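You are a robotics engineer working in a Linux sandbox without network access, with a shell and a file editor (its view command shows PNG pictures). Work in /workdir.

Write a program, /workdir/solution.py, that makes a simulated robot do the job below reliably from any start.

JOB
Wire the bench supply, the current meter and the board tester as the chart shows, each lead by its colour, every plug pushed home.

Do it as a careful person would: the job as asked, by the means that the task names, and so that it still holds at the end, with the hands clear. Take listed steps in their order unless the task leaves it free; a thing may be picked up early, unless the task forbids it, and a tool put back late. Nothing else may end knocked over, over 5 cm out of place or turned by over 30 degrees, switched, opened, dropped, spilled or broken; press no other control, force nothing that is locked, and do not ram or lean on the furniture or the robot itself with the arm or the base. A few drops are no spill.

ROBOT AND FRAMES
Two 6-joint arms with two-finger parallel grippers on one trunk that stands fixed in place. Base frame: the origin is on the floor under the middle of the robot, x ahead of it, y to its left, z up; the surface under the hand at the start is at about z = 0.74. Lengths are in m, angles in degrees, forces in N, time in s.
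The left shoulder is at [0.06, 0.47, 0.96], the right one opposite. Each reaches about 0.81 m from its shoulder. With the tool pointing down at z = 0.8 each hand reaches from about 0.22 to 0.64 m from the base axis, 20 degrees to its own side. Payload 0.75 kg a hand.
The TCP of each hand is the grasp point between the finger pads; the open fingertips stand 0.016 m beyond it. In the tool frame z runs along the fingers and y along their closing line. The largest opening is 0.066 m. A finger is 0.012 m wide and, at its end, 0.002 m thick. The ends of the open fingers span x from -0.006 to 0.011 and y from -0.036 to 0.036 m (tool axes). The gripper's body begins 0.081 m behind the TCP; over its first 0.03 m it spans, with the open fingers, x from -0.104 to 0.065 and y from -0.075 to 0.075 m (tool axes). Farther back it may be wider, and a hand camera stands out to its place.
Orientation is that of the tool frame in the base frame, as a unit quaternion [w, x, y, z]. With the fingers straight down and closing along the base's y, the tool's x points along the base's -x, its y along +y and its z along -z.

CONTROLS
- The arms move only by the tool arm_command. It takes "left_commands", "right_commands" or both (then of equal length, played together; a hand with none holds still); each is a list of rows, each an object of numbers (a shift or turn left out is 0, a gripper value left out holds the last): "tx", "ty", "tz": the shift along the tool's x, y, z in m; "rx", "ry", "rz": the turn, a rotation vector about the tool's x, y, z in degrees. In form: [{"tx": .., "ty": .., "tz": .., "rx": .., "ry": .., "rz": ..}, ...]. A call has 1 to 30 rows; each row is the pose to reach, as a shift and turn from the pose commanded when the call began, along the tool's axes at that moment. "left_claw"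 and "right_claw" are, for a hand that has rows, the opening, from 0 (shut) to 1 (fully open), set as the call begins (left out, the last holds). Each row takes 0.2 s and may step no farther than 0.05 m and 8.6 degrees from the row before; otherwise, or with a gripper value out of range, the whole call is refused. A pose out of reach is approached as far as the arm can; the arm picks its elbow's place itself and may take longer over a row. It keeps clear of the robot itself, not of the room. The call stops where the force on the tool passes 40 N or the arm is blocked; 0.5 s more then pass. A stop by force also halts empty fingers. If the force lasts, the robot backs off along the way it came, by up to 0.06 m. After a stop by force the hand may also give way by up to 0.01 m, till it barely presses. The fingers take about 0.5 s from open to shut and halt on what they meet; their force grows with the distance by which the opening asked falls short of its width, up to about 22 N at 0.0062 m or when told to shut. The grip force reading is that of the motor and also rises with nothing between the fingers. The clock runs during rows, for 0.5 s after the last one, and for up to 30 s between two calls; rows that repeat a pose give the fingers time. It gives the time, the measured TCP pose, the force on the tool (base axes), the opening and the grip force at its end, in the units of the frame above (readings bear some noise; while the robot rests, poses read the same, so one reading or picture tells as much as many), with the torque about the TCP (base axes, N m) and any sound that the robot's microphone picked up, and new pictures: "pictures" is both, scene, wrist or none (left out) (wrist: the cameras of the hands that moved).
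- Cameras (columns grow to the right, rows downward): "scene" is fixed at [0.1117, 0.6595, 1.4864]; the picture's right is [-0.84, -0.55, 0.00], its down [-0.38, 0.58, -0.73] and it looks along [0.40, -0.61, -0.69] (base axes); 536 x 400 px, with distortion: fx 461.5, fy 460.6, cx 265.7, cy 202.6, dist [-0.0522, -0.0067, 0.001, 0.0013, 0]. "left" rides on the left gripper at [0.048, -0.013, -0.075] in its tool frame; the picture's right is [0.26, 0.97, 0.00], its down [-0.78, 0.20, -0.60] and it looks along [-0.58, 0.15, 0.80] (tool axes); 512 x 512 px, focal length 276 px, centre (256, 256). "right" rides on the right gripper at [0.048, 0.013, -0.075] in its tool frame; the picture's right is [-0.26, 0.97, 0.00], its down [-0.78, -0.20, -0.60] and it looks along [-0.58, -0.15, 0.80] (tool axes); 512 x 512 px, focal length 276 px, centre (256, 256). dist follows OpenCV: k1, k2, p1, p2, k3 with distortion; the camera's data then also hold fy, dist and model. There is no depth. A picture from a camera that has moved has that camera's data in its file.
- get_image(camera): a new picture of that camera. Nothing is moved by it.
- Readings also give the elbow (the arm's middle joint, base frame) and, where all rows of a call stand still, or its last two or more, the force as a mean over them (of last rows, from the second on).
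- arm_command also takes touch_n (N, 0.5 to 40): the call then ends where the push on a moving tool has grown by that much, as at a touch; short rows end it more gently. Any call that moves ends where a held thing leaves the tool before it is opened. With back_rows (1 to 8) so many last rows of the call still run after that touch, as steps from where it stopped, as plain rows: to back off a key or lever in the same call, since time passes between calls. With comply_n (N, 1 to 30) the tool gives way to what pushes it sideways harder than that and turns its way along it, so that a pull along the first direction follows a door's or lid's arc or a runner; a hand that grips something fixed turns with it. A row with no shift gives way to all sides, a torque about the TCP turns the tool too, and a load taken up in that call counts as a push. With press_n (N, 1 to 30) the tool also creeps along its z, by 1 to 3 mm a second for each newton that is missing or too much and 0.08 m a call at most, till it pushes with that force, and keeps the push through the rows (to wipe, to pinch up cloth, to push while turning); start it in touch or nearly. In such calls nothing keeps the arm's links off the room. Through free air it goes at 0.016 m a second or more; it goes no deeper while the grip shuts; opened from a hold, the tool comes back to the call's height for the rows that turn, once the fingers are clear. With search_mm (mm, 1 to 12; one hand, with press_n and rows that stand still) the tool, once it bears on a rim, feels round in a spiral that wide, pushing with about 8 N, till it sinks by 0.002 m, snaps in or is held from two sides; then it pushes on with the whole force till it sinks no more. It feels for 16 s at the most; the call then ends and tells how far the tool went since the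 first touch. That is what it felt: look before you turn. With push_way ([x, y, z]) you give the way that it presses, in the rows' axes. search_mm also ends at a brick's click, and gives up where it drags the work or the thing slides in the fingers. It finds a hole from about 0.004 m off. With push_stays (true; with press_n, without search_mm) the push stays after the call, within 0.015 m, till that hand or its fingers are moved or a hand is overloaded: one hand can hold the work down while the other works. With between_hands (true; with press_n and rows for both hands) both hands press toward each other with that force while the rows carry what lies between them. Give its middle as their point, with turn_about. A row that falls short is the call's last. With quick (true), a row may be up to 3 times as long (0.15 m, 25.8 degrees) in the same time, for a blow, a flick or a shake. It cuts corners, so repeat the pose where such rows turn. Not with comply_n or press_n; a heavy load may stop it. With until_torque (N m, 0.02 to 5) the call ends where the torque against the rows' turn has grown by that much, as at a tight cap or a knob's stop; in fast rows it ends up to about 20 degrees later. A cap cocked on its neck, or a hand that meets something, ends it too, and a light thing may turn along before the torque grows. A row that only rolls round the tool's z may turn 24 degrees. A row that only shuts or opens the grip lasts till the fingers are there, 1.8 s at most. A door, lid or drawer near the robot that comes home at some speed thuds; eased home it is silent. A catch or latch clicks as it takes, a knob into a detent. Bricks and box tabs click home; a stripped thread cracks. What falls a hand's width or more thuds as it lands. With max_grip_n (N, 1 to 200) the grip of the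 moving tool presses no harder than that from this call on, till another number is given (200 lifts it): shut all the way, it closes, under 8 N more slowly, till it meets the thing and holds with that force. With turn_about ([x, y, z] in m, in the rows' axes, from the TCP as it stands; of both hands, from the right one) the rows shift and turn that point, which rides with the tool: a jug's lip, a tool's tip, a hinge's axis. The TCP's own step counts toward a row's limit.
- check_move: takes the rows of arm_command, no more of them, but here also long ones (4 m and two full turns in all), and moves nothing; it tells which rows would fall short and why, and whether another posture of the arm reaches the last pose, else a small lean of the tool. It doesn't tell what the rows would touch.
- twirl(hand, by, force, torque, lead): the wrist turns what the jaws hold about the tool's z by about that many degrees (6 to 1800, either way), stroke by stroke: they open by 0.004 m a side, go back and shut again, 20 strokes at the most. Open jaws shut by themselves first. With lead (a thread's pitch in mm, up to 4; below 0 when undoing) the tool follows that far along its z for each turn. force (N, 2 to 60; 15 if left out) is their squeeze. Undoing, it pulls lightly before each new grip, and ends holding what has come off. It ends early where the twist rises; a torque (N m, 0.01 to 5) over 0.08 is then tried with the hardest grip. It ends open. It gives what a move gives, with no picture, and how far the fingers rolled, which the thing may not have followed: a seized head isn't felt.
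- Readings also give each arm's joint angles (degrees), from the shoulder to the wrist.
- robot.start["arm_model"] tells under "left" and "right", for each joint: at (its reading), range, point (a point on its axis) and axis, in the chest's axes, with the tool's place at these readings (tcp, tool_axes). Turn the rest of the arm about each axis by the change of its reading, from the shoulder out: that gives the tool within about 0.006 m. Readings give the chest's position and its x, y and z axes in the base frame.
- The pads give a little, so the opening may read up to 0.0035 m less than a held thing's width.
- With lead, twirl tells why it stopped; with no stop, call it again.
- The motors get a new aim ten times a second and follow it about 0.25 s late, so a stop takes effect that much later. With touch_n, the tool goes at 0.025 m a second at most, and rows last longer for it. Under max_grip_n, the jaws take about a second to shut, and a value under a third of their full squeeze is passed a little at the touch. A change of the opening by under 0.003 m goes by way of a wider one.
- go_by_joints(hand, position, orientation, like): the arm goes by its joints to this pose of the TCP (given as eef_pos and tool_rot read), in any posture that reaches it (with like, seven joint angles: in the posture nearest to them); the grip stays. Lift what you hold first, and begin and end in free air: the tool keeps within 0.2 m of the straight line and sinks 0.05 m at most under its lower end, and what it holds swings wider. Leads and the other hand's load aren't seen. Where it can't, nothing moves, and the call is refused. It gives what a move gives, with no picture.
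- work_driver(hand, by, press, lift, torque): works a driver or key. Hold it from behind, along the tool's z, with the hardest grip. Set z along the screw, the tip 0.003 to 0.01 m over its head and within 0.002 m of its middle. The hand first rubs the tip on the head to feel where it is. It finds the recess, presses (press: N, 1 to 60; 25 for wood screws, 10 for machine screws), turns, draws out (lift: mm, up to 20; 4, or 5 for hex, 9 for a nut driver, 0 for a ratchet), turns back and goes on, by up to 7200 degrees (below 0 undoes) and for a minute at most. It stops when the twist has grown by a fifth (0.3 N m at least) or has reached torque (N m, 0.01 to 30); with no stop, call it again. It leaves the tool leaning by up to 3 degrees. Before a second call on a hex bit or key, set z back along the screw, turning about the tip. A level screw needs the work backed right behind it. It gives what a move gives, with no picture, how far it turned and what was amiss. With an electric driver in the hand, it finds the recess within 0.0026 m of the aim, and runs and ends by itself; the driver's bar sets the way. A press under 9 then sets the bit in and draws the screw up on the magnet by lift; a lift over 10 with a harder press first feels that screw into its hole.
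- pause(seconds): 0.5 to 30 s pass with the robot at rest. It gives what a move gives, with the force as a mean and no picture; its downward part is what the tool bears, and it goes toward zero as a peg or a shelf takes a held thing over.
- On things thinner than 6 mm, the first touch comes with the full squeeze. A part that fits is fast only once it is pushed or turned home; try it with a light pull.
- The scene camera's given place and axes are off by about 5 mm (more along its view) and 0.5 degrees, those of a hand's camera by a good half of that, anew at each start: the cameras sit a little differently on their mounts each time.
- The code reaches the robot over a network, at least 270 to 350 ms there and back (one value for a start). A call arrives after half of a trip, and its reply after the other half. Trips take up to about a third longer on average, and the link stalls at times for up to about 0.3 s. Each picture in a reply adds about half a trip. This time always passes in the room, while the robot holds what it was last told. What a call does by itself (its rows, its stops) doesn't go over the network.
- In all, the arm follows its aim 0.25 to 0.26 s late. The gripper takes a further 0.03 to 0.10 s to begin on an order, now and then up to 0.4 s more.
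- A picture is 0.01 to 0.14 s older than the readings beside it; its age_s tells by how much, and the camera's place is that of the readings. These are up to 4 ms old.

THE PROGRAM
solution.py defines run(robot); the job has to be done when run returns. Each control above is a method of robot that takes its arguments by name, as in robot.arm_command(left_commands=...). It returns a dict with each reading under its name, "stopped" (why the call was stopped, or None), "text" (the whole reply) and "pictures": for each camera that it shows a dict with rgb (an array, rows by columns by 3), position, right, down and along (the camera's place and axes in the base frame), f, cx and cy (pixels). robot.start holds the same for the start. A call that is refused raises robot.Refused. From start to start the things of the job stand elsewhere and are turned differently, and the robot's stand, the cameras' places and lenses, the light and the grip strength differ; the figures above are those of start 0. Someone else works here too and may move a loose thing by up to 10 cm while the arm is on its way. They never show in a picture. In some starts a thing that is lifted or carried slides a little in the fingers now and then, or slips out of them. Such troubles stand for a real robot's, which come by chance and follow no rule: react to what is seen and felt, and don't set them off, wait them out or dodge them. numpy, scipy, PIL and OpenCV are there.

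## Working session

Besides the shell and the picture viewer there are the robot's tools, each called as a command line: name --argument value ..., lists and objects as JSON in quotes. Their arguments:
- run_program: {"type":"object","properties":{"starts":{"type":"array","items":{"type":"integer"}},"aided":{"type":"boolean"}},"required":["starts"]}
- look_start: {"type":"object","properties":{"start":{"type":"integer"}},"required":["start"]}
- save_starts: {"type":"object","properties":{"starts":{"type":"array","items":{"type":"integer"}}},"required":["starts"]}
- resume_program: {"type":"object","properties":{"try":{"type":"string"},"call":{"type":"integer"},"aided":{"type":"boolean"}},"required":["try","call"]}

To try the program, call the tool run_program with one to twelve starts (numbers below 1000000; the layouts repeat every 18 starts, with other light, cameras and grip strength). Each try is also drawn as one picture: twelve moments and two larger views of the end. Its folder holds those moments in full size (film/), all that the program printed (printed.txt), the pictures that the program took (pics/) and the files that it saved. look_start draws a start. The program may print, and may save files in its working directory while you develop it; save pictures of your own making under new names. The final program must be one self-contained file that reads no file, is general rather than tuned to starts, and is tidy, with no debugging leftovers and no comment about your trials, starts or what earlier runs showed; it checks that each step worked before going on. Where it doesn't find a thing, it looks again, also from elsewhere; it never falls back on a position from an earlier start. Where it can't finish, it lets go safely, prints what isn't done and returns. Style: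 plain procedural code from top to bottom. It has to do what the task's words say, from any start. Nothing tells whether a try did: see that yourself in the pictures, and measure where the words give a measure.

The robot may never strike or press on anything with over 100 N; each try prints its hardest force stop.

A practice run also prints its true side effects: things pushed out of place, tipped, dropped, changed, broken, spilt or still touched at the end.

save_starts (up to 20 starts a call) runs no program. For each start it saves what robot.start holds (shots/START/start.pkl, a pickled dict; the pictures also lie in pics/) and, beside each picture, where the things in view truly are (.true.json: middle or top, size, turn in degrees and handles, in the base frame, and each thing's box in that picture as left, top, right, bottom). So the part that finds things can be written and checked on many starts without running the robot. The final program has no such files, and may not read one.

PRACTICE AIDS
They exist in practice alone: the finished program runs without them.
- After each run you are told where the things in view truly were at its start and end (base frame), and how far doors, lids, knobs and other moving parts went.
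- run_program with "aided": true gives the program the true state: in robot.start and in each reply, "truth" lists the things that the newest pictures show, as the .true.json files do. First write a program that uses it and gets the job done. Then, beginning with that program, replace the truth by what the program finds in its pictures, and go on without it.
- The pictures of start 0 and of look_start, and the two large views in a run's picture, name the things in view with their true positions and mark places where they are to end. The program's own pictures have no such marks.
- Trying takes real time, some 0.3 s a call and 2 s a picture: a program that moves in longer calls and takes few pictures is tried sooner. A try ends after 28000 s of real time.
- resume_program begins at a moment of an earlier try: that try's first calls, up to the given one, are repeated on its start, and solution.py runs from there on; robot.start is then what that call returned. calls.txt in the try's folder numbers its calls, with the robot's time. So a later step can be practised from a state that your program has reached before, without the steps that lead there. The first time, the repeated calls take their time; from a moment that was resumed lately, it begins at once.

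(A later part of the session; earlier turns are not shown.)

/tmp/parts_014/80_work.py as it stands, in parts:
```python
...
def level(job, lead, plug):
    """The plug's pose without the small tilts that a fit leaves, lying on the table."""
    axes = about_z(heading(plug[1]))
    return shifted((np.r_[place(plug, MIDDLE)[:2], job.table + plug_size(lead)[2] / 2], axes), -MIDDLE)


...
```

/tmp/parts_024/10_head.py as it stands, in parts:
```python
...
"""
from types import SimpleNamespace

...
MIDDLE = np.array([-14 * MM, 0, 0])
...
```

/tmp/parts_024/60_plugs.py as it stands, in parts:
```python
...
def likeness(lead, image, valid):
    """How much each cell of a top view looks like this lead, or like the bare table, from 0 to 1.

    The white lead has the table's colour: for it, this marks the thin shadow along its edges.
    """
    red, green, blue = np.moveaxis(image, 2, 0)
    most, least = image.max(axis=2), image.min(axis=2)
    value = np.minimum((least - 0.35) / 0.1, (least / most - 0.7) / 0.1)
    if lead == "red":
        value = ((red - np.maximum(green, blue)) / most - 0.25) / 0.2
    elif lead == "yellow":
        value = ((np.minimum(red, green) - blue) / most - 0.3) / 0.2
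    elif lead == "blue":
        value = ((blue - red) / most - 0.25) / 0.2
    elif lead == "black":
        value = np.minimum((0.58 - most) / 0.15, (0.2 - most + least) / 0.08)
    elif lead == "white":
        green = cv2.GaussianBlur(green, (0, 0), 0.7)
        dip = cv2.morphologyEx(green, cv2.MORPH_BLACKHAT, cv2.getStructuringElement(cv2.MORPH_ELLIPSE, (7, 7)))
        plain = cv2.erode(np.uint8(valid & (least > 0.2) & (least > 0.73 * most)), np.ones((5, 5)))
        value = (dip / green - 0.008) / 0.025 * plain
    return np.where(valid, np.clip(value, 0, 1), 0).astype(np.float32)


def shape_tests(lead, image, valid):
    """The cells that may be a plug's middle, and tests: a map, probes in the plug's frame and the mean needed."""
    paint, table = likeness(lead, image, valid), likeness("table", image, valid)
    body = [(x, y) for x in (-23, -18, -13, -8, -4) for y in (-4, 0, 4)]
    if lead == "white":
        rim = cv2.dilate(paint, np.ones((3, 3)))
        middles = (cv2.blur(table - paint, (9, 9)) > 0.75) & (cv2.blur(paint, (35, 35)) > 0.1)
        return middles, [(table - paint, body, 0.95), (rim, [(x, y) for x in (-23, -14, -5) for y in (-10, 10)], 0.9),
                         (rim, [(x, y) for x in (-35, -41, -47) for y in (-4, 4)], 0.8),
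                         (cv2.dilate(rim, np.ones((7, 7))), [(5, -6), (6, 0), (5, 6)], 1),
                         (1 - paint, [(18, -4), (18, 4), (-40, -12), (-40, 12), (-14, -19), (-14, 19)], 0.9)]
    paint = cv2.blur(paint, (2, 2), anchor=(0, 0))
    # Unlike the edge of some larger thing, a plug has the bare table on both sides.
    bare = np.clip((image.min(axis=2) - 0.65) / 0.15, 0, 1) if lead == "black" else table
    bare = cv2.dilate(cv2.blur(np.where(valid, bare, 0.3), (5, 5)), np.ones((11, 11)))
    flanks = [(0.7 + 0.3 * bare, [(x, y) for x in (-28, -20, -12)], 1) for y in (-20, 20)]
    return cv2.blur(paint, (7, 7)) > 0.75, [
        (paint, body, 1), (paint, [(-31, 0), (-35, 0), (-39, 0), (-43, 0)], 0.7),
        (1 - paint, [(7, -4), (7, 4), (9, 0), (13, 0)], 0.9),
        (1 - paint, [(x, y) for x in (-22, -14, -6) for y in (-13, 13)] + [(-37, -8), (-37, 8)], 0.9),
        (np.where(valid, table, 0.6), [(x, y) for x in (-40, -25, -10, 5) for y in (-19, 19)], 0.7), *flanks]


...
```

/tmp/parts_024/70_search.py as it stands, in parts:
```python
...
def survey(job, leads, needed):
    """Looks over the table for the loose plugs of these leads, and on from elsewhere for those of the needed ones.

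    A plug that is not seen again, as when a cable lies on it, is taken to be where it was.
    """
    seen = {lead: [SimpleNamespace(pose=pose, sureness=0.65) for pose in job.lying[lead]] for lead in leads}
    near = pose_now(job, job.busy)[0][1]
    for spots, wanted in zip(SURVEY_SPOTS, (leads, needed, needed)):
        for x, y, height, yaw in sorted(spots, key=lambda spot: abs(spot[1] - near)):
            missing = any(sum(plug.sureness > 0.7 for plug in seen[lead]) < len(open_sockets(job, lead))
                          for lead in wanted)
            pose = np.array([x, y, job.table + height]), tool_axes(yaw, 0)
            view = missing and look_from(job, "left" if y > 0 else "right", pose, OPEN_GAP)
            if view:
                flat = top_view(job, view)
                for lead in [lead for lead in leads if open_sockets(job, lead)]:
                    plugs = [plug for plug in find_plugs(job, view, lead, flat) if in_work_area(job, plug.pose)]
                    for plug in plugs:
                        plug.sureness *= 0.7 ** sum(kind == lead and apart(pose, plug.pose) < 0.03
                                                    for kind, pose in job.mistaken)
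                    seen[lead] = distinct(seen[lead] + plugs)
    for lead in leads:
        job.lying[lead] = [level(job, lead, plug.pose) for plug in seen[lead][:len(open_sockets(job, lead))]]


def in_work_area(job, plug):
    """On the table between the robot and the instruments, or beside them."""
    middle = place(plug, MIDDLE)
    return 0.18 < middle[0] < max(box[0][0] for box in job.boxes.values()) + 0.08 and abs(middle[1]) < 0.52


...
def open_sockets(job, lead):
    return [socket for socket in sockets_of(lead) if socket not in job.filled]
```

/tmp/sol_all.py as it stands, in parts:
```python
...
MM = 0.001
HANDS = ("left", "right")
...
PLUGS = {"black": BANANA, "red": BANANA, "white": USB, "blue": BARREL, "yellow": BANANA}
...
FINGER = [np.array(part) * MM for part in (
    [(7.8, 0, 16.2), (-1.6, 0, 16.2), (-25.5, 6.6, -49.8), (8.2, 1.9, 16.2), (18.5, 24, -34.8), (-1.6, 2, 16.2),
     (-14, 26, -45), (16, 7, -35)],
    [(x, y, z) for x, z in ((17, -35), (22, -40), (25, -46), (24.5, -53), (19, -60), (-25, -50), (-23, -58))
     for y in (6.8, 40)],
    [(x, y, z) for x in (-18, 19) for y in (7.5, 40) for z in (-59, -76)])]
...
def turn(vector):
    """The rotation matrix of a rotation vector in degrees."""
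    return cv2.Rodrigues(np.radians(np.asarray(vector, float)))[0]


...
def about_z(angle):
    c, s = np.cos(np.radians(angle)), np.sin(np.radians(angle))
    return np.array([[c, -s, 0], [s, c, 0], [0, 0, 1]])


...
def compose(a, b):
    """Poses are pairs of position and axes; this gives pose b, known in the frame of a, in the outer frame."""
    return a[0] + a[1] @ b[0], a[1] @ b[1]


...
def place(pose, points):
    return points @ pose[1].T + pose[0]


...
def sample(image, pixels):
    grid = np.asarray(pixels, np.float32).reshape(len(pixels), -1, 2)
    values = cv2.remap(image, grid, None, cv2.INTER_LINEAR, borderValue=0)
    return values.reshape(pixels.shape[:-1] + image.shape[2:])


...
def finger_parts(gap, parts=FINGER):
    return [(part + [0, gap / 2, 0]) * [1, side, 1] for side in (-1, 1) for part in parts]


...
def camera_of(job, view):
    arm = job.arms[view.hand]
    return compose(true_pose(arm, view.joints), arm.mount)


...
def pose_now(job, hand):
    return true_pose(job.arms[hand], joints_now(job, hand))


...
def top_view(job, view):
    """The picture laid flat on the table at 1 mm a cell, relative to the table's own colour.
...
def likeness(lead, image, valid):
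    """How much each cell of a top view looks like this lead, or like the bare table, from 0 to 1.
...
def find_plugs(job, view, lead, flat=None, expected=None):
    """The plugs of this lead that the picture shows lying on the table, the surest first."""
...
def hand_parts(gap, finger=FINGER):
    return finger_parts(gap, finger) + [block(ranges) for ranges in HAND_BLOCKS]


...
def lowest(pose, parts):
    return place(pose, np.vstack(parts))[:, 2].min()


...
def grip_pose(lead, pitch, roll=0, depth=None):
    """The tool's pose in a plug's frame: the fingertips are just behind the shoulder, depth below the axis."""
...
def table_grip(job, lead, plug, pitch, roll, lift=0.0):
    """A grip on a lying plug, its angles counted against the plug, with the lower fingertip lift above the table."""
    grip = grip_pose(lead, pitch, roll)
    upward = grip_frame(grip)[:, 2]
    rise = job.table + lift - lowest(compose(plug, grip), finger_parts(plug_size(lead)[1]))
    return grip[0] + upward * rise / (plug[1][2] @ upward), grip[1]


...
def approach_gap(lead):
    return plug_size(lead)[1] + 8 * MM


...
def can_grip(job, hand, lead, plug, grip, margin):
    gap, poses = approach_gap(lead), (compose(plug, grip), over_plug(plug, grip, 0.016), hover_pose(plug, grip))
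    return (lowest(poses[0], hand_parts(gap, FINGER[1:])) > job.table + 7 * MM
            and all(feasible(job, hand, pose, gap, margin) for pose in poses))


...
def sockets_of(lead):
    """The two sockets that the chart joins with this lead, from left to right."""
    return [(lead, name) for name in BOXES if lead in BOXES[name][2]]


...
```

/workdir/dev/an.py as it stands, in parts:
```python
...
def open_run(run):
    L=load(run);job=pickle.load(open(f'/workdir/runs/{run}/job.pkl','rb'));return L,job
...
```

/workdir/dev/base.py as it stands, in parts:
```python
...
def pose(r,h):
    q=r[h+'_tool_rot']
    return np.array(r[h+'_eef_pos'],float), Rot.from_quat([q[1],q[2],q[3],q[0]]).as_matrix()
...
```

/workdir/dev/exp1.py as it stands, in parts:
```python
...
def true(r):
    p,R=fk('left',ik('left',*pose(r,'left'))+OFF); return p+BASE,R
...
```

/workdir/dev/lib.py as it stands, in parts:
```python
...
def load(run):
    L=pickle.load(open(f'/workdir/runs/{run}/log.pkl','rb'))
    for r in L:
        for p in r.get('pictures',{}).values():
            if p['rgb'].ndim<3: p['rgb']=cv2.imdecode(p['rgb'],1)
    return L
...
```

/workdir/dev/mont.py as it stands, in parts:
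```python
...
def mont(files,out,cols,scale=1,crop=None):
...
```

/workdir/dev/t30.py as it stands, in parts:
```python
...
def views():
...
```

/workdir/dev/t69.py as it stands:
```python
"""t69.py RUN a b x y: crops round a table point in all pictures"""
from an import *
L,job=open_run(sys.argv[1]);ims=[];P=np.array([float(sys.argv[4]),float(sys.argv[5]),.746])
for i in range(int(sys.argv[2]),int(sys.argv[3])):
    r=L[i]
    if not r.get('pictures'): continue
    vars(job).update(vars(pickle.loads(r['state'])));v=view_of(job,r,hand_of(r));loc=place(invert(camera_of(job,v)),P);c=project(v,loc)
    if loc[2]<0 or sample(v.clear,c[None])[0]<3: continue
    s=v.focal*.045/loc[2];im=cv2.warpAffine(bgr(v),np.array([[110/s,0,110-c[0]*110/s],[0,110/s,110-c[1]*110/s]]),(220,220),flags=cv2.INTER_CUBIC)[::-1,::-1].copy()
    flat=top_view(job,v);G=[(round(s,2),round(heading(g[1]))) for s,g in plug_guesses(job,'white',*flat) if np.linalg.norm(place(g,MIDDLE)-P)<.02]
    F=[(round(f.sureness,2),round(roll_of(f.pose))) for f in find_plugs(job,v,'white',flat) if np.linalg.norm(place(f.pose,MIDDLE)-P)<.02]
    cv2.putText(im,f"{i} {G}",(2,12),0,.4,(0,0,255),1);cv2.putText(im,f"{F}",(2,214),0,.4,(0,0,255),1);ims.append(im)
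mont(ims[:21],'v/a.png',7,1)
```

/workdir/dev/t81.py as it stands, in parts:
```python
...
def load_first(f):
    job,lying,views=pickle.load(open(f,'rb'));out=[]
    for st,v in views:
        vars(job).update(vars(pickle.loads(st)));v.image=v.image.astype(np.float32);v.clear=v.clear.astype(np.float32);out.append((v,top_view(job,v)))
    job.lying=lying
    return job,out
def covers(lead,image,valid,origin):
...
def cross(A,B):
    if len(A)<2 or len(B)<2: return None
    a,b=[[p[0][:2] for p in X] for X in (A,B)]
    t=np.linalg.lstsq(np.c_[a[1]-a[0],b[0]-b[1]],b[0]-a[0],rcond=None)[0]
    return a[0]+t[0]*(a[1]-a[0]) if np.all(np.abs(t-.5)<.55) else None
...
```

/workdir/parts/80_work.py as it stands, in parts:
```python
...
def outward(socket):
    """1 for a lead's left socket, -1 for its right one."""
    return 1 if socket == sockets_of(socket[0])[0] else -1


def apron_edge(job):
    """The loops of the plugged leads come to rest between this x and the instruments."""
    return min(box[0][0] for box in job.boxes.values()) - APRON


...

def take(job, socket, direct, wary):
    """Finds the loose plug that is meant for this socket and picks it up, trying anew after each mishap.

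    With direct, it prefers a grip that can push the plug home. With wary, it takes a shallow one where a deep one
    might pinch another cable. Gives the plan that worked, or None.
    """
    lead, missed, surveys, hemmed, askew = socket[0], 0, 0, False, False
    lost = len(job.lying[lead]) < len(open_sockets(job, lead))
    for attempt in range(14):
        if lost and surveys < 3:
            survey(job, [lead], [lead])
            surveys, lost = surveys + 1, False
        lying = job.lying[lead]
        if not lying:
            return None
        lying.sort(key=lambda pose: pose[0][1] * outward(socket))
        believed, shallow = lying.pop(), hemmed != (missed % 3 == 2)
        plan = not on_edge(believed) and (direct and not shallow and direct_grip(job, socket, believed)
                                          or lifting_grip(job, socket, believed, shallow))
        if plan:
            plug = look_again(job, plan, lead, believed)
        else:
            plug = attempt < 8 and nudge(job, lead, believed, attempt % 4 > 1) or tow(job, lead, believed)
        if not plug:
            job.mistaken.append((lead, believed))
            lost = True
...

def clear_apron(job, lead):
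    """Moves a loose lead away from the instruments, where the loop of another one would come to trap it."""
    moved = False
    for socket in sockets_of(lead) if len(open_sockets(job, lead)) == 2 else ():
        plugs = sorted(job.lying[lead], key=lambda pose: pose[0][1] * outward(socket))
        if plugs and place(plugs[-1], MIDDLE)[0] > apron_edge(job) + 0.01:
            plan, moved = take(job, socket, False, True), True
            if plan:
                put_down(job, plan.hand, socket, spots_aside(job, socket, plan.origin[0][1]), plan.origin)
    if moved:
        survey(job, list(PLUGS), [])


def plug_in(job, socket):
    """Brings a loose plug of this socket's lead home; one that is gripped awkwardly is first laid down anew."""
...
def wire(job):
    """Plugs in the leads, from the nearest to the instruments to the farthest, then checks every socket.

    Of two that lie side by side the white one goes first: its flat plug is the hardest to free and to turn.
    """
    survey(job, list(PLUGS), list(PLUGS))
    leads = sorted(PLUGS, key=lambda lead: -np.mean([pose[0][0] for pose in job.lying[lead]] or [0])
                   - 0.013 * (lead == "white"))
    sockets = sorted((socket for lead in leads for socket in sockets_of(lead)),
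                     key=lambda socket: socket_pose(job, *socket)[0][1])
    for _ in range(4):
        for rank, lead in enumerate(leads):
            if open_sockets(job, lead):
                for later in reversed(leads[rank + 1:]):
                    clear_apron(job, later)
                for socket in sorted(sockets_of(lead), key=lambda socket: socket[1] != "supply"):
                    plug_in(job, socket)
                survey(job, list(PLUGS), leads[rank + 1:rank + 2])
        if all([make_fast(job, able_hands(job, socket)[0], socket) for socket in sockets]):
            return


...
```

```bash
cd /workdir && cat > dev/t82.py <<'E'
from t81 import *
from multiprocessing import Pool
def profile(job,lead,other,V):
    a,b=(p[0][:2] for p in job.lying[lead]);c,d=(p[0][:2] for p in job.lying[other])
    way=(b-a)/np.linalg.norm(b-a);line=a+np.arange(0,np.linalg.norm(b-a),MM)[:,None]*way
    near=np.linalg.norm(line[:,None]-np.linspace(c,d,60),axis=2).min(axis=1)<0.035
    strip=line[:,None]+np.arange(-35,36)[:,None]*MM*(way[::-1]*(1,-1))
    out=[]
    for v,(image,valid,origin) in V:
        cells=((strip-origin)/MM)[...,::-1]
        w=np.convolve(sample(likeness(lead,image,valid),cells).sum(axis=1),np.ones(3)/3,'same')
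        seen=near&(sample(np.uint8(valid),cells).min(axis=1)>0)
        dist=np.linalg.norm(line-camera_of(job,v)[0][:2],axis=1)
        out.append((np.where(seen,w,np.nan),dist))
    return np.array(out)
def one(f):
    st=int(f.split('start')[1][:-4]);job,V=load_first(f);R=[]
    for a,b in itertools.combinations(PLUGS,2):
        x=cross(job.lying[a],job.lying[b])
        if x is not None: R.append((st,a,b,x,[None if u=='white' else profile(job,u,t,V) for u,t in((a,b),(b,a))]))
    return R
if __name__=='__main__':
    R=sum(Pool(2).map(one,sorted(glob.glob('/tmp/first/*.pkl'),key=lambda f:int(f.split('start')[1][:-4])%18)),[]);pickle.dump(R,open('/tmp/prof.pkl','wb'))
E
python3 dev/t82.py; cat > dev/t83.py <<'E'
import pickle,numpy as np,warnings;warnings.simplefilter('ignore')
R=pickle.load(open('/tmp/prof.pkl','rb'));rows={}
def m(P):
    if P is None: return '  -  '
    w,d=P[:,0],P[:,1]
    best=w[np.where(np.isnan(w),9,d).argmin(axis=0),np.arange(w.shape[1])]
    return '%.1f/%.1f'%(np.nanmin(best)/np.nanmedian(best),np.nanmin(np.nanmedian(w,axis=0))/np.nanmedian(w))
for st,a,b,x,P in R: rows.setdefault((st%18,a[:3],b[:3]),[]).append(m(P[0])+' '+m(P[1]))
for k,v in rows.items(): print(*k,' | '.join(v))
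E
python3 dev/t83.py; grep -n "def sample" -A8 parts/*.py
```

```text
1 red whi 0.0/0.0   -   | 0.0/0.0   -  
3 whi yel   -   0.0/0.0
3 blu yel 0.8/0.8 0.0/0.0
5 bla red 0.7/0.7 0.6/0.6
7 red whi 0.7/0.7   -  
7 blu yel 0.8/0.8 0.0/0.0
9 bla red 0.0/0.2 0.9/0.8 | 0.0/0.1 0.9/0.8 | 0.0/0.1 0.9/0.7 | 0.0/0.1 0.8/0.7 | 0.0/0.2 0.9/0.8
10 bla red 0.6/0.6 0.0/0.0 | 0.4/0.4 0.0/0.0 | 0.7/0.6 0.0/0.0 | 0.6/0.6 0.0/0.0
10 whi blu   -   0.8/0.8 |   -   0.2/0.2 |   -   0.8/0.8 |   -   0.5/0.5
12 bla whi 0.8/0.8   -   | 0.2/0.2   -   | 0.8/0.8   -   | 0.9/0.8   -   | 0.9/0.9   -  
13 whi blu   -   0.7/0.7
14 bla red 0.7/0.7 0.1/0.2
14 blu yel 0.0/0.0 0.0/0.0
15 bla red 0.4/0.2 0.0/0.0
16 blu yel 0.8/0.8 0.0/0.0
17 bla whi 0.6/0.7   -   | 0.7/0.8   -   | 0.6/0.8   -   | 0.8/0.8   -   | 0.6/0.7   -   | 0.6/0.7   -   | 0.9/0.7   -   | 0.7/0.7   -   | 0.5/0.8   -   | 0.8/0.8   -  
17 blu yel 0.0/0.0 0.0/0.0 | 0.0/0.0 0.0/0.0 | 0.0/0.0 0.0/0.0 | 0.0/0.0 0.0/0.0 | nan/0.0 0.0/0.0 | 0.0/0.0 0.0/0.0 | 0.0/0.0 0.0/0.0 | nan/0.0 0.0/0.0 | 0.0/0.0 0.0/0.0 | 0.0/0.0 0.0/0.0 | 0.0/0.0 0.0/0.0 | 0.0/0.0 0.0/0.0
17 bla yel 0.8/0.9 0.3/0.1 | 0.8/0.8 0.3/0.0 | 0.8/0.8 0.3/0.3 | 0.9/0.8 0.3/0.1
parts/30_edges.py:10:def sample(image, pixels):
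parts/30_edges.py-11-    grid = np.asarray(pixels, np.float32).reshape(len(pixels), -1, 2)
parts/30_edges.py-12-    values = cv2.remap(image, grid, None, cv2.INTER_LINEAR, borderValue=0)
parts/30_edges.py-13-    return values.reshape(pixels.shape[:-1] + image.shape[2:])
parts/30_edges.py-14-
parts/30_edges.py-15-
parts/30_edges.py-16-def fill_hull(mask, pixels, value):
parts/30_edges.py-17-    hull = cv2.convexHull(np.round(np.clip(pixels, -4000, 4000) * 8).astype(np.int32))
parts/30_edges.py-18-    cv2.fillConvexPoly(mask, hull, value, shift=3)
```

```bash
cd /workdir && cat > dev/t84.py <<'E'
from t81 import *
ims=[]
for f in ('024_start197','023_start161','023_start118'):
    job,V=load_first(f'/tmp/first/{f}.pkl');lead='black' if '118' not in f else 'red'
    x=cross(job.lying['black'],job.lying['white' if lead=='black' else 'red']);n=0
    for v,fl in V:
        C=[c for c in covers(lead,*fl) if c[2]>.99 and np.linalg.norm(c[1]-x)<.12 and c[3]['white']>.25 and c[0]<30]
        if (C or lead=='red') and n<3:
            c=((x-fl[2])/MM).astype(int);im=(fl[0][...,::-1]*200).clip(0,255).astype(np.uint8);m=likeness(lead,*fl[:2])>.5
            if not fl[1][c[0],c[1]]: continue
            n+=1;im[m]=(0,160,0);im[~fl[1]]=0
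            for k in C: cv2.circle(im,tuple(((k[1]-fl[2])/MM).astype(int)[::-1].tolist()),8,(0,0,255),1)
            im=np.pad(im,((150,150),(150,150),(0,0)))[c[0]+80:c[0]+220,c[1]+10:c[1]+290][::-1,::-1];ims.append(cv2.resize(im,None,fx=1.6,fy=1.6))
mont(ims,'v/a.png',3,1)
E
python3 dev/t84.py
```

```text
(no output)
```

View /workdir/v/a.png

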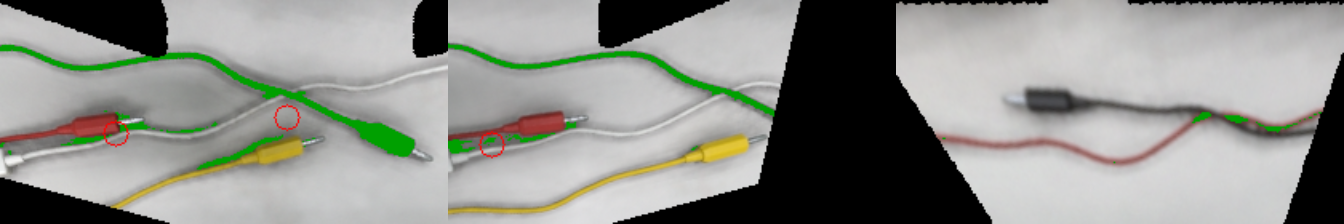

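```bash
cd /workdir && python3 - <<'E'
def sub(p,old,new):
    s=open(p).read();assert s.count(old)==1,(p,old,s.count(old));open(p,'w').write(s.replace(old,new))
sub('parts/70_search.py','''    A plug that is not seen again, as when a cable lies on it, is taken to be where it was.
    """
    seen = {lead: [SimpleNamespace(pose=pose, sureness=0.65) for pose in job.lying[lead]] for lead in leads}
    near = pose_now(job, job.busy)[0][1]
''','''    A plug that is not seen again, as when a cable lies on it, is taken to be where it was. Gives the top views.
    """
    seen = {lead: [SimpleNamespace(pose=pose, sureness=0.65) for pose in job.lying[lead]] for lead in leads}
    near, flats = pose_now(job, job.busy)[0][1], []
''')
sub('parts/70_search.py','''                flat = top_view(job, view)
''','''                flats.append(top_view(job, view))
''')
sub('parts/70_search.py','find_plugs(job, view, lead, flat) if in_work_area','find_plugs(job, view, lead, flats[-1]) if in_work_area')
sub('parts/70_search.py','''[:len(open_sockets(job, lead))]]
''','''[:len(open_sockets(job, lead))]]
    return flats
''')
open('parts/70_search.py','a').write('''

def cable_broken(lead, other, chords, image, valid, origin):
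    """Whether a top view shows this lead's cable in two pieces, with the other lead lying in the gap."""
    count, labels = cv2.connectedComponents(np.uint8(likeness(lead, image, valid) > 0.5))
    way = chords[lead][-1] - chords[lead][0]
    pieces = [np.argwhere(labels == label) for label in range(1, count)]
    ends = [cells[np.argsort(cells @ way)[[0, -1]]] for cells in pieces if len(cells) > 150]
    cover = cv2.blur(likeness("table" if other == "white" else other, image, valid), (3, 3))
    gaps = [(a[1] + b[0]) // 2 for a in ends for b in ends if a is not b and np.linalg.norm(a[1] - b[0]) < 25]
    return any(cover[tuple(gap)] > 0.4 and all(np.linalg.norm(chord - origin - gap * MM, axis=1).min() < 0.035
                                               for chord in chords.values()) for gap in gaps)


def lies_on(job, flats, upper, lower):
    """Whether one loose lead lies across another; the white cable is too pale to show breaks of its own."""
    if len(job.lying[upper] + job.lying[lower]) < 4:
        return False
    chords = {lead: np.linspace(*(pose[0][:2] for pose in job.lying[lead]), 101) for lead in (upper, lower)}
    return (np.linalg.norm(chords[upper][18:-18, None] - chords[lower][18:-18], axis=2).min() < 3 * MM
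            and (lower == "white" or any(cable_broken(lower, upper, chords, *flat) for flat in flats))
            and (upper == "white" or not any(cable_broken(upper, lower, chords, *flat) for flat in flats)))
''')
sub('parts/80_work.py','''def clear_apron(job, lead):''','''def on_apron(job, plug):
    return place(plug, MIDDLE)[0] > apron_edge(job) + 0.01


def lead_order(job, flats):
    """The leads from the nearest to the instruments to the farthest.

    A lead on the apron that lies across another one follows it: cleared away first, it is not hooked by it.
    """
    depth = {lead: np.mean([pose[0][0] for pose in job.lying[lead]] or [0]) for lead in PLUGS}
    for upper, lower in permutations(sorted(PLUGS, key=depth.get), 2):
        if any(on_apron(job, plug) for plug in job.lying[upper]) and lies_on(job, flats, upper, lower):
            depth[upper] = min(depth[upper], depth[lower] - 1 * MM)
    return sorted(PLUGS, key=depth.get, reverse=True)


def clear_apron(job, lead):''')
sub('parts/80_work.py','if plugs and place(plugs[-1], MIDDLE)[0] > apron_edge(job) + 0.01:','if plugs and on_apron(job, plugs[-1]):')
sub('parts/80_work.py','''    """Plugs in the leads, from the nearest to the instruments to the farthest, then checks every socket.

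    Of two that lie side by side the white one goes first: its flat plug is the hardest to free and to turn.
    """
    survey(job, list(PLUGS), list(PLUGS))
    leads = sorted(PLUGS, key=lambda lead: -np.mean([pose[0][0] for pose in job.lying[lead]] or [0])
                   - 0.013 * (lead == "white"))
''','''    """Plugs in the leads one by one, with the others out of the way, then checks every socket."""
    leads = lead_order(job, survey(job, list(PLUGS), list(PLUGS)))
''')
sub('parts/10_head.py','from types import','from itertools import permutations\nfrom types import')
E
cat > dev/t85.py <<'E'
from t81 import *
from multiprocessing import Pool
def one(f):
    st=int(f.split('start')[1][:-4]);job,V=load_first(f);fl=[x[1] for x in V];t=time.time();o=lead_order(job,fl);t=time.time()-t
    base=sorted(PLUGS,key=lambda l:-np.mean([p[0][0] for p in job.lying[l]] or [0]))
    return st%18,' '.join(u[:3]+'>'+l[:3] for u,l in permutations(PLUGS,2) if lies_on(job,fl,u,l))+(' NEW '+','.join(x[:3] for x in o) if o!=base else ''),t
if __name__=='__main__':
    R=Pool(2).map(one,sorted(glob.glob('/tmp/first/*.pkl')));print(max(r[2] for r in R))
    for k in range(18): print(k,' | '.join(r[1] for r in R if r[0]==k))
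E
python3 dev/t85.py
```

```text
4.1576526165008545
0  | 
1 whi>red | red>whi NEW bla,whi,red,blu,yel
2  |  | 
3 yel>whi
4  | 
5 
6  |  | 
7 red>whi NEW bla,whi,red,blu,yel
8 
9 red>bla NEW bla,red,whi,yel,blu | red>bla NEW bla,red,whi,yel,blu | red>bla NEW bla,red,whi,yel,blu | red>bla NEW bla,red,whi,yel,blu | red>bla NEW bla,red,whi,yel,blu
10 bla>red blu>whi | bla>red blu>whi | blu>whi | bla>red blu>whi
11  | 
12  |  |  |  | 
13 
14 
15 
16 blu>yel NEW bla,red,whi,yel,blu
17 bla>whi blu>yel NEW whi,bla,red,yel,blu | bla>whi blu>yel NEW whi,bla,red,yel,blu | blu>yel | bla>whi blu>yel NEW whi,bla,red,yel,blu | bla>whi blu>yel NEW whi,bla,red,yel,blu | bla>whi blu>yel NEW whi,bla,red,yel,blu | bla>whi blu>yel NEW whi,bla,red,yel,blu | blu>yel | bla>whi blu>yel NEW whi,bla,red,yel,blu | bla>whi blu>yel NEW whi,bla,red,yel,blu | bla>whi blu>yel NEW whi,bla,red,yel,blu | bla>whi blu>yel NEW whi,bla,red,yel,blu
```

```bash
cd /workdir && cat > dev/t86.py <<'E'
from t81 import *
for f,lead,other in (('024_start163','red','white'),('021_start57','yellow','white'),('021_start68','red','black'),('024_start174','black','white')):
    job,V=load_first(f'/tmp/first/{f}.pkl');print(f,[[(p[0][:2]/MM).round() for p in job.lying[l]] for l in (lead,other)])
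    chords={l:np.linspace(*(pose[0][:2] for pose in job.lying[l]),101) for l in (lead,other)}
    for v,(image,valid,origin) in V[:8]:
        count, labels = cv2.connectedComponents(np.uint8(likeness(lead, image, valid) > 0.5))
        way = chords[lead][-1] - chords[lead][0]
        pieces = [np.argwhere(labels == label) for label in range(1, count)]
        pieces=[c for c in pieces if len(c)>80]
        ends = [cells[np.argsort(cells @ way)[[0, -1]]] for cells in pieces]
        cover = cv2.blur(likeness("table" if other == "white" else other, image, valid), (3, 3))
        for a,pa in zip(ends,pieces):
            for b,pb in zip(ends,pieces):
                if a is not b and np.linalg.norm(a[1]-b[0])<45:
                    g=(a[1]+b[0])//2;print('  ',len(pa),len(pb),np.linalg.norm(a[1]-b[0]).round(),(origin/MM+g).round(),cover[tuple(g)].round(2),[round(np.linalg.norm(c-origin-g*MM,axis=1).min()/MM) for c in chords.values()])
E
python3 dev/t86.py
```

```text
024_start163 [[array([364.00, 102.00]), array([ 380.00, -264.00])], [array([ 344.00, -344.00]), array([400.00,   9.00])]]
   117 121 42.0 [ 293.00 -542.00] 0.56 [291, 204]
021_start57 [[array([290.00, 290.00]), array([ 426.00, -180.00])], [array([381.00, 146.00]), array([ 367.00, -218.00])]]
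   698 339 32.0 [320.00 178.00] 0.0 [3, 69]
021_start68 [[array([392.00, 218.00]), array([ 445.00, -146.00])], [array([ 362.00, -240.00]), array([421.00, 122.00])]]
   148 118 44.0 [ 283.00 -486.00] 0.34 [377, 259]
   732 226 7.0 [413.00  34.00] 1.0 [6, 6]
   256 949 4.0 [412.00  35.00] 1.0 [7, 5]
   525 595 39.0 [ 345.00 -445.00] 0.0 [316, 206]
   918 632 5.0 [412.00  37.00] 1.0 [7, 5]
024_start174 [[array([436.00, 166.00]), array([ 470.00, -197.00])], [array([ 411.00, -350.00]), array([455.00,  14.00])]]
   198 108 12.0 [ 176.00 -259.00] 0.96 [300, 244]
   86 407 45.0 [ 267.00 -390.00] 0.0 [280, 150]
   86 403 20.0 [ 290.00 -391.00] 0.0 [264, 128]
   407 112 35.0 [ 264.00 -442.00] 0.0 [320, 174]
   403 112 42.0 [ 289.00 -442.00] 0.0 [304, 153]
   269 948 11.0 [451.00 -39.00] 1.0 [4, 3]
   320 123 36.0 [ 413.00 -423.00] 0.0 [233, 73]
   107 320 41.0 [ 414.00 -395.00] 0.0 [205, 45]
   123 320 40.0 [ 403.00 -425.00] 0.0 [237, 76]
   394 394 41.0 [444.00 -17.00] 0.23 [9, 7]
   83 578 32.0 [ 414.00 -393.00] 0.0 [203, 43]
   774 89 24.0 [445.00  13.00] 1.0 [5, 10]
```

```bash
cd /workdir && cat > dev/t84.py <<'E'
from t81 import *
ims=[]
for f,lead,x in (('024_start163','red',(.36,-.06)),('021_start57','yellow',(.37,.02)),('023_start118','red',(.41,-.01))):
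    job,V=load_first(f'/tmp/first/{f}.pkl');n=0
    for v,fl in V:
        c=((x-fl[2])/MM).astype(int);im=(fl[0][...,::-1]*200).clip(0,255).astype(np.uint8);k=likeness(lead,*fl[:2])
        if not (0<=c[1]<800 and fl[1][c[0],c[1]]) or n>2: continue
        n+=1;im[k>0]=(255,0,0);im[k>.5]=(0,160,0);im[~fl[1]]=0
        im=np.pad(im,((150,150),(150,150),(0,0)))[c[0]+100:c[0]+200,c[1]+10:c[1]+290][::-1,::-1];ims.append(cv2.resize(im,None,fx=1.6,fy=1.6))
mont(ims,'v/a.png',3,1)
E
python3 dev/t84.py
```

```text
(no output)
```

View /workdir/v/a.png

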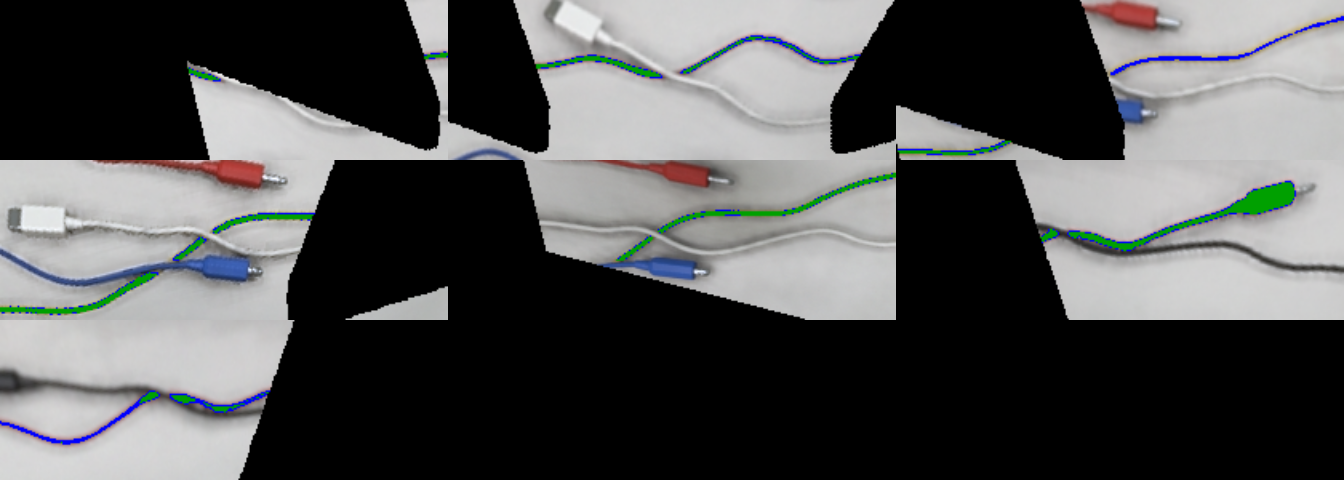

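```bash
cd /workdir && python3 - <<'E'
s=open('parts/70_search.py').read()
s=s[:s.index('def cable_broken')]+'''def covers(job, flat, upper, lower):
    """Whether a top view shows the lower lead's cable in two pieces, with the upper lead lying in the gap."""
    image, valid, origin = flat
    chords = [np.linspace(*(plug[0][:2] for plug in job.lying[lead]), 100) for lead in (lower, upper)]
    way = chords[0][-1] - chords[0][0]
    # Small shadows would pass for pieces of the black cable.
    shade, size = (0.5, 150) if lower == "black" else (0.05, 60)
    _, labels, stats, _ = cv2.connectedComponentsWithStats(np.uint8(likeness(lower, image, valid) > shade))
    pieces = [np.argwhere(labels == label) for label in np.flatnonzero(stats[:, cv2.CC_STAT_AREA] > size) if label]
    ends = [cells[np.argsort(cells @ way)[[0, -1]]] for cells in pieces]
    gaps = [(a[1] + b[0]) // 2 for a, b in permutations(ends, 2) if np.linalg.norm(a[1] - b[0]) < 25]
    filling = cv2.blur(likeness("table" if upper == "white" else upper, image, valid), (3, 3))
    return any(filling[tuple(gap)] > 0.4 and all(np.linalg.norm(chord - origin - gap * MM, axis=1).min() < 0.035
                                                 for chord in chords) for gap in gaps)


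def lies_on(job, flats, upper, lower):
    """Whether one loose lead is seen to lie across another one; the white cable is too pale to show a gap."""
    return (lower != "white" and len(job.lying[upper] + job.lying[lower]) == 4
            and any(covers(job, flat, upper, lower) for flat in flats))
'''
open('parts/70_search.py','w').write(s)
s=open('parts/80_work.py').read()
a=s.index('def lead_order');b=s.index('def clear_apron')
s=s[:a]+'''def lead_order(job, flats):
    """The leads from the nearest to the instruments to the farthest; white, the hardest to free, wins a close call.

    A lead on the apron that lies across another one comes after it: cleared away first, it cannot hook it.
    """
    depth = {lead: np.mean([plug[0][0] for plug in job.lying[lead]] or [0]) for lead in PLUGS}
    depth["white"] += 0.013
    for upper, lower in permutations(sorted(PLUGS, key=depth.get), 2):
        if (depth[upper] > depth[lower] and any(on_apron(job, plug) for plug in job.lying[upper])
                and lies_on(job, flats, upper, lower) and not lies_on(job, flats, lower, upper)):
            depth[upper] = depth[lower] - 1 * MM
    return sorted(PLUGS, key=depth.get, reverse=True)


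'''+s[b:]
open('parts/80_work.py','w').write(s)
E
python3 dev/t85.py | sed 's/ NEW / →/g'
```

```text
10.299955129623413
0  | 
1 whi>red blu>yel yel>blu | whi>red blu>yel yel>blu
2  |  | 
3 whi>yel blu>yel →bla,red,whi,yel,blu
4  | 
5 
6  |  | 
7 blu>yel
8 
9 red>bla blu>yel →bla,red,whi,yel,blu | red>bla blu>yel →bla,red,whi,yel,blu | red>bla blu>yel →bla,red,whi,yel,blu | red>bla blu>yel →bla,red,whi,yel,blu | red>bla blu>yel →bla,red,whi,yel,blu
10 bla>red | bla>red | bla>red | bla>red
11  | 
12 whi>bla | whi>bla | whi>bla | whi>bla | whi>bla
13 
14 bla>red blu>yel yel>blu
15 bla>red red>bla
16 blu>yel →bla,red,whi,yel,blu
17 whi>red blu>yel →bla,red,whi,yel,blu | whi>red blu>yel →bla,red,whi,yel,blu | blu>yel | blu>yel →whi,bla,red,yel,blu | whi>red blu>yel →bla,red,whi,yel,blu | whi>red blu>yel →bla,red,whi,yel,blu | whi>red blu>yel →bla,red,whi,yel,blu | blu>yel | whi>red blu>yel →bla,red,whi,yel,blu | whi>red blu>yel →bla,red,whi,yel,blu | whi>red blu>yel →bla,red,whi,yel,blu | whi>red blu>yel →bla,red,whi,yel,blu
```

```bash
cd /workdir && cat > dev/t86.py <<'E'
from t81 import *
for f,lower,upper in (('024_start197','red','white'),('024_start215','red','white'),('023_start161','red','white'),('024_start163','red','white'),('021_start55','red','white'),('021_start57','yellow','white')):
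    job,V=load_first(f'/tmp/first/{f}.pkl');print(f)
    chords = [np.linspace(*(plug[0][:2] for plug in job.lying[lead]), 100) for lead in (lower, upper)]
    for n,(v,(image,valid,origin)) in enumerate(V):
        way = chords[0][-1] - chords[0][0]
        _, labels, stats, _ = cv2.connectedComponentsWithStats(np.uint8(likeness(lower, image, valid) > .05))
        pieces = [np.argwhere(labels == label) for label in np.flatnonzero(stats[:, cv2.CC_STAT_AREA] > 60) if label]
        ends = [(cells[np.argsort(cells @ way)[[0, -1]]],len(cells)) for cells in pieces]
        cover = cv2.blur(likeness("table", image, valid), (3, 3))
        for (a,na),(b,nb) in permutations(ends,2):
            g=(a[1]+b[0])//2;d=[round(np.linalg.norm(c-origin-g*MM,axis=1).min()/MM) for c in chords]
            if np.linalg.norm(a[1]-b[0])<25 and max(d)<35 and cover[tuple(g)]>.4: print('  ',n,na,nb,np.linalg.norm(a[1]-b[0]).round(),(origin/MM+g).round(),cover[tuple(g)].round(2),d,(image[tuple(g)]).round(2),round(np.linalg.norm(camera_of(job,v)[0][:2]-origin-g*MM)/MM))
E
python3 dev/t86.py
```

```text
024_start197
   1 735 224 10.0 [375.00 118.00] 0.91 [5, 9] [0.60 0.48 0.47] 190
   10 699 290 24.0 [377.00 115.00] 1.0 [4, 10] [0.66 0.58 0.57] 291
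024_start215
   1 199 709 10.0 [374.00 119.00] 1.0 [6, 9] [0.75 0.65 0.65] 192
   10 347 698 18.0 [376.00 118.00] 0.99 [5, 11] [0.58 0.48 0.47] 288
023_start161
   1 699 186 16.0 [375.00 115.00] 0.93 [6, 11] [0.73 0.60 0.59] 193
024_start163
   1 294 333 12.0 [362.00 -61.00] 1.0 [9, 27] [1.05 1.04 1.04] 165
021_start55
   1 276 307 13.0 [363.00 -62.00] 1.0 [9, 27] [1.05 1.04 1.04] 159
   6 787 1002 8.0 [364.00 -57.00] 1.0 [8, 27] [1.04 1.04 1.03] 23
021_start57
   1 90 255 6.0 [371.00  28.00] 1.0 [6, 6] [1.07 1.07 1.09] 167
   4 82 996 6.0 [372.00  29.00] 1.0 [6, 5] [0.90 0.90 0.90] 81
```

```bash
cd /workdir && python3 - <<'E'
def sub(p,old,new):
    s=open(p).read();assert s.count(old)==1,(p,old,s.count(old));open(p,'w').write(s.replace(old,new))
sub('parts/70_search.py','''    filling = cv2.blur(likeness("table" if upper == "white" else upper, image, valid), (3, 3))
''','''    filling = np.float32(valid & (image.min(axis=2) > 0.8)) if upper == "white" else likeness(upper, image, valid)
    filling = cv2.blur(filling, (3, 3))
''')
# tray test: flanks for white too
sub('parts/60_plugs.py','''    if lead == "white":
        rim = cv2.dilate(paint, np.ones((3, 3)))
''','''    # Unlike the edge of some larger thing, a plug has the bare table on both sides.
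    bare = np.clip((image.min(axis=2) - 0.65) / 0.15, 0, 1) if lead in ("black", "white") else table
    bare = cv2.dilate(cv2.blur(np.where(valid, bare, 0.3), (5, 5)), np.ones((11, 11)))
    flanks = [(0.7 + 0.3 * bare, [(x, y) for x in (-28, -20, -12)], 1) for y in (-20, 20)]
    if lead == "white":
        rim = cv2.dilate(paint, np.ones((3, 3)))
''')
sub('parts/60_plugs.py','''(-14, -19), (-14, 19)], 0.9)]
    paint = cv2.blur(paint, (2, 2), anchor=(0, 0))
    # Unlike the edge of some larger thing, a plug has the bare table on both sides.
    bare = np.clip((image.min(axis=2) - 0.65) / 0.15, 0, 1) if lead == "black" else table
    bare = cv2.dilate(cv2.blur(np.where(valid, bare, 0.3), (5, 5)), np.ones((11, 11)))
    flanks = [(0.7 + 0.3 * bare, [(x, y) for x in (-28, -20, -12)], 1) for y in (-20, 20)]
''','''(-14, -19), (-14, 19)], 0.9), *flanks]
    paint = cv2.blur(paint, (2, 2), anchor=(0, 0))
''')
E
python3 dev/t85.py | sed 's/ NEW / →/g' | grep "^\(1\|3\|12\|17\) "
cat > dev/t87.py <<'E'
"""white detections in first surveys against the start truth of the layout; old (parts_024) and new code"""
from t81 import *
from multiprocessing import Pool
import json
old={};exec(''.join(open(f).read() for f in sorted(glob.glob('/tmp/parts_024/*.py'))),old)
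def one(f):
    st=int(f.split('start')[1][:-4]);job,V=load_first(f);R=[]
    for v,fl in V[:10]:
        for tag,fn in (('old',old['find_plugs']),('new',find_plugs)):
            R+=[(st,tag,place(p.pose,MIDDLE)[:2],p.sureness) for p in fn(job,v,'white',fl) if in_work_area(job,p.pose)]
    return R
if __name__=='__main__':
    pickle.dump(sum(Pool(2).map(one,sorted(glob.glob('/tmp/first/*.pkl'))),[]),open('/tmp/white.pkl','wb'))
E
time python3 dev/t87.py; ls shots | tr '\n' ' '; python3 -c "
import json,glob;f=glob.glob('shots/1/**/*scene*.true.json',recursive=True);print(f);print(str(json.load(open(f[0])))[:400])"
```

```text
1 whi>red blu>yel yel>blu | whi>red blu>yel yel>blu
3 whi>yel blu>yel →bla,red,whi,yel,blu
12 whi>bla | whi>bla | whi>bla | whi>bla | whi>bla
17 blu>yel →whi,bla,red,yel,blu | blu>yel →whi,bla,red,yel,blu | blu>yel | blu>yel →whi,bla,red,yel,blu | blu>yel →whi,bla,red,yel,blu | blu>yel →whi,bla,red,yel,blu | blu>yel →whi,bla,red,yel,blu | blu>yel | blu>yel →whi,bla,red,yel,blu | blu>yel →whi,bla,red,yel,blu | blu>yel →whi,bla,red,yel,blu | blu>yel →whi,bla,red,yel,blu
0 1 10 11 12 13 14 15 16 17 2 3 4 5 6 7 8 9 ['shots/1/pics/000_scene.true.json']
{'time_s': 0.0, 'things': [{'name': 'yellow patch lead', 'centre': [0.274, -0.129, 0.743], 'corners': [[0.286, 0.077, 0.747], [0.286, 0.077, 0.747], [0.246, -0.334, 0.746], [0.246, -0.334, 0.746]], 'top_z': 0.747, 'box': [255, 169, 293, 266]}, {'name': 'yellow patch plug', 'centre': [0.286, 0.102, 0.747], 'size': [0.012, 0.012, 0.054], 'yaw': 0.0, 'tilt': 89, 'foot_top_z': [0.739, 0.754], 'box': [
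real	4m18.561s
user	7m13.512s
sys	0m3.128s
```

```bash
cd /workdir && cat > dev/t88.py <<'E'
import pickle,numpy as np
R=pickle.load(open('/tmp/white.pkl','rb'))
T={0:[(.346,.09),(.344,-.25)]}
# true places: per layout the two clusters seen by most runs with the highest sureness
from collections import defaultdict
import json,glob
tr={}
for k in range(18):
    tr[k]=[t['centre'][:2] for f in glob.glob(f'/workdir/shots/{k}/pics/*.true.json') for t in json.load(open(f))['things'] if t['name']=='white patch plug']
for tag in ('old','new'):
    best=defaultdict(float);false=defaultdict(float)
    for st,t,p,s in R:
        if t!=tag: continue
        T=np.array(tr[st%18]);d=np.linalg.norm(T-p,axis=1)
        if d.min()<.025: k=(st,tuple(T[d.argmin()].round(2)));best[k]=max(best[k],s)
        else: k=(st,tuple((p/.03).round()*30));false[k]=max(false[k],s)
    print(tag,len(best),np.histogram(list(best.values()),[0,.55,.6,.65,.7,.8,2])[0],'low:',[(k[0],round(v,2)) for k,v in best.items() if v<.7])
    print('  false',sorted([(round(v,2),k[0],int(k[1][0]),int(k[1][1])) for k,v in false.items()])[::-1][:20])
E
python3 dev/t88.py
```

```text
old 89 [ 1  3  4  3 12 66] low: [(60, 0.62), (102, 0.64), (84, 0.7), (107, 0.59), (120, 0.5), (125, 0.65), (143, 0.66), (174, 0.68), (197, 0.6), (215, 0.57), (251, 0.63)]
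  false [(0.69, 107, 480, -390), (0.65, 197, 480, -390), (0.65, 161, 510, -390), (0.63, 251, 480, -390), (0.61, 215, 480, -390), (0.6, 179, 480, -390), (0.6, 107, 510, -390), (0.55, 179, 510, -360), (0.55, 84, 450, -120), (0.52, 233, 480, -390), (0.52, 179, 510, -390), (0.51, 197, 510, -390), (0.51, 76, 570, -360), (0.5, 251, 510, -390), (0.5, 215, 390, -120), (0.5, 161, 480, -390), (0.5, 89, 510, -390), (0.5, 89, 480, -390), (0.5, 89, 390, -120), (0.5, 76, 570, -390)]
new 90 [ 2  3  4  5 11 65] low: [(60, 0.62), (66, 0.69), (102, 0.63), (84, 0.66), (107, 0.59), (117, 0.68), (120, 0.49), (125, 0.65), (143, 0.66), (174, 0.68), (179, 0.49), (197, 0.6), (215, 0.58), (251, 0.63)]
  false [(0.55, 84, 450, -120), (0.5, 215, 390, -120), (0.5, 107, 480, -390), (0.5, 89, 390, -120), (0.5, 71, 390, -120), (0.49, 233, 420, -120), (0.49, 174, 450, -90), (0.49, 120, 450, -120), (0.49, 107, 390, -120), (0.48, 102, 450, -60)]
```

```bash
cd /workdir && python3 - <<'E'
def sub(p,old,new):
    s=open(p).read();assert s.count(old)==1,(p,old,s.count(old));open(p,'w').write(s.replace(old,new))
sub('parts/80_work.py','''def take(job, socket, direct, wary):''','''def own_plug(job, socket):
    """The loose plug that is meant for this socket, or None; with its ends swapped a lead would be twisted."""
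    side, last = outward(socket), len(open_sockets(job, socket[0])) == 1
    plugs = [plug for plug in job.lying[socket[0]] if last or plug[1][1, 0] * side > -0.7]
    return max(plugs, key=lambda plug: plug[0][1] * side, default=None)


def take(job, socket, direct, wary):''')
sub('parts/80_work.py','''        lying = job.lying[lead]
        if not lying:
            return None
        lying.sort(key=lambda pose: pose[0][1] * outward(socket))
        believed, shallow = lying.pop(), hemmed != (missed % 3 == 2)
''','''        believed, shallow = own_plug(job, socket), hemmed != (missed % 3 == 2)
        if not believed:
            return None
        lying = job.lying[lead] = [pose for pose in job.lying[lead] if pose is not believed]
''')
sub('parts/80_work.py','''        plugs = sorted(job.lying[lead], key=lambda pose: pose[0][1] * outward(socket))
        if plugs and on_apron(job, plugs[-1]):
''','''        plug = own_plug(job, socket)
        if plug and on_apron(job, plug):
''')
sub('parts/80_work.py','''                for socket in sorted(sockets_of(lead), key=lambda socket: socket[1] != "supply"):
                    plug_in(job, socket)
''','''                first, second = sorted(sockets_of(lead), key=lambda socket: socket[1] != "supply")
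                for socket in (first, second, first):
                    plug_in(job, socket)
''')
E
cat > dev/t89.py <<'E'
from an import *
L,job=open_run('024_start179');r=next(r for r in L[237:] if r.get('pictures'));vars(job).update(vars(pickle.loads(r['state'])))
sock=('white','tester')
for pos,h in (((.37,-.081),45),((.344,-.063),59),((.38,-.11),0),((.30,-.05),78)):
  for roll in (-55,55,-70,70):
    plug=level(job,'white',(np.array([*pos,0]),about_z(h)),roll);S=''
    for rel in (0,6,12,18,24):
        ok=[hand[0]+str(p) for hand in HANDS for p in (10,20,30,40) if can_grip(job,hand,'white',plug,table_grip(job,'white',plug,p,-np.sign(roll)*rel),.003)]
        S+=f' {rel}:'+','.join(ok)
    print(pos,h,roll,S)
plug=level(job,'white',(np.array([.37,-.08,0]),about_z(45)),55)
for rel in (-12,-18,-24):
    g=table_grip(job,'white',plug,30,rel);print(rel,g[0]/MM,grip_pose('white',30,rel)[0]/MM,(lowest(compose(plug,g),hand_parts(approach_gap('white'),FINGER[1:]))-job.table)/MM,(lowest(compose(plug,g),finger_parts(approach_gap('white')))-job.table)/MM)
E
python3 dev/t89.py; python3 dev/t69.py 024_start179 237 300 0.34 -0.07
```

```text
(0.37, -0.081) 45 -55  0: 6: 12:r10 18:l10,l20,r10,r20 24:l10,l20,r10,r20,r30,r40
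(0.37, -0.081) 45 55  0: 6: 12: 18:r20 24:r10,r20,r30,r40
(0.37, -0.081) 45 -70  0: 6: 12: 18: 24:
(0.37, -0.081) 45 70  0: 6: 12: 18: 24:
(0.344, -0.063) 59 -55  0: 6: 12: 18: 24:l10,l20,r10,r20
(0.344, -0.063) 59 55  0: 6: 12: 18:r10,r20 24:r10,r20,r30,r40
(0.344, -0.063) 59 -70  0: 6: 12: 18: 24:
(0.344, -0.063) 59 70  0: 6: 12: 18: 24:
(0.38, -0.11) 0 -55  0: 6: 12:l10 18:l10,l20,r10,r20 24:l10,l20,l30,l40,r10,r20,r30,r40
(0.38, -0.11) 0 55  0: 6: 12:r10 18:r10 24:r10,r40
(0.38, -0.11) 0 -70  0: 6: 12: 18: 24:
(0.38, -0.11) 0 70  0: 6: 12: 18: 24:
(0.3, -0.05) 78 -55  0: 6: 12: 18: 24:
(0.3, -0.05) 78 55  0: 6: 12:r10 18:r10,r20 24:r10,r20,r30,r40
(0.3, -0.05) 78 -70  0: 6: 12: 18: 24:
(0.3, -0.05) 78 70  0: 6: 12: 18: 24:
-12 [-14.99   3.31  15.56] [-14.99   3.29  15.47] 0.49850205364854183 -2.7279934402499872
-18 [-14.99   4.67  14.37] [-14.99   5.19  15.97] 6.561489652433861 -2.4072600926082766
-24 [-14.99   5.83  13.09] [-14.99   7.23  16.25] 12.552588197507264 -2.0601522996401833
```

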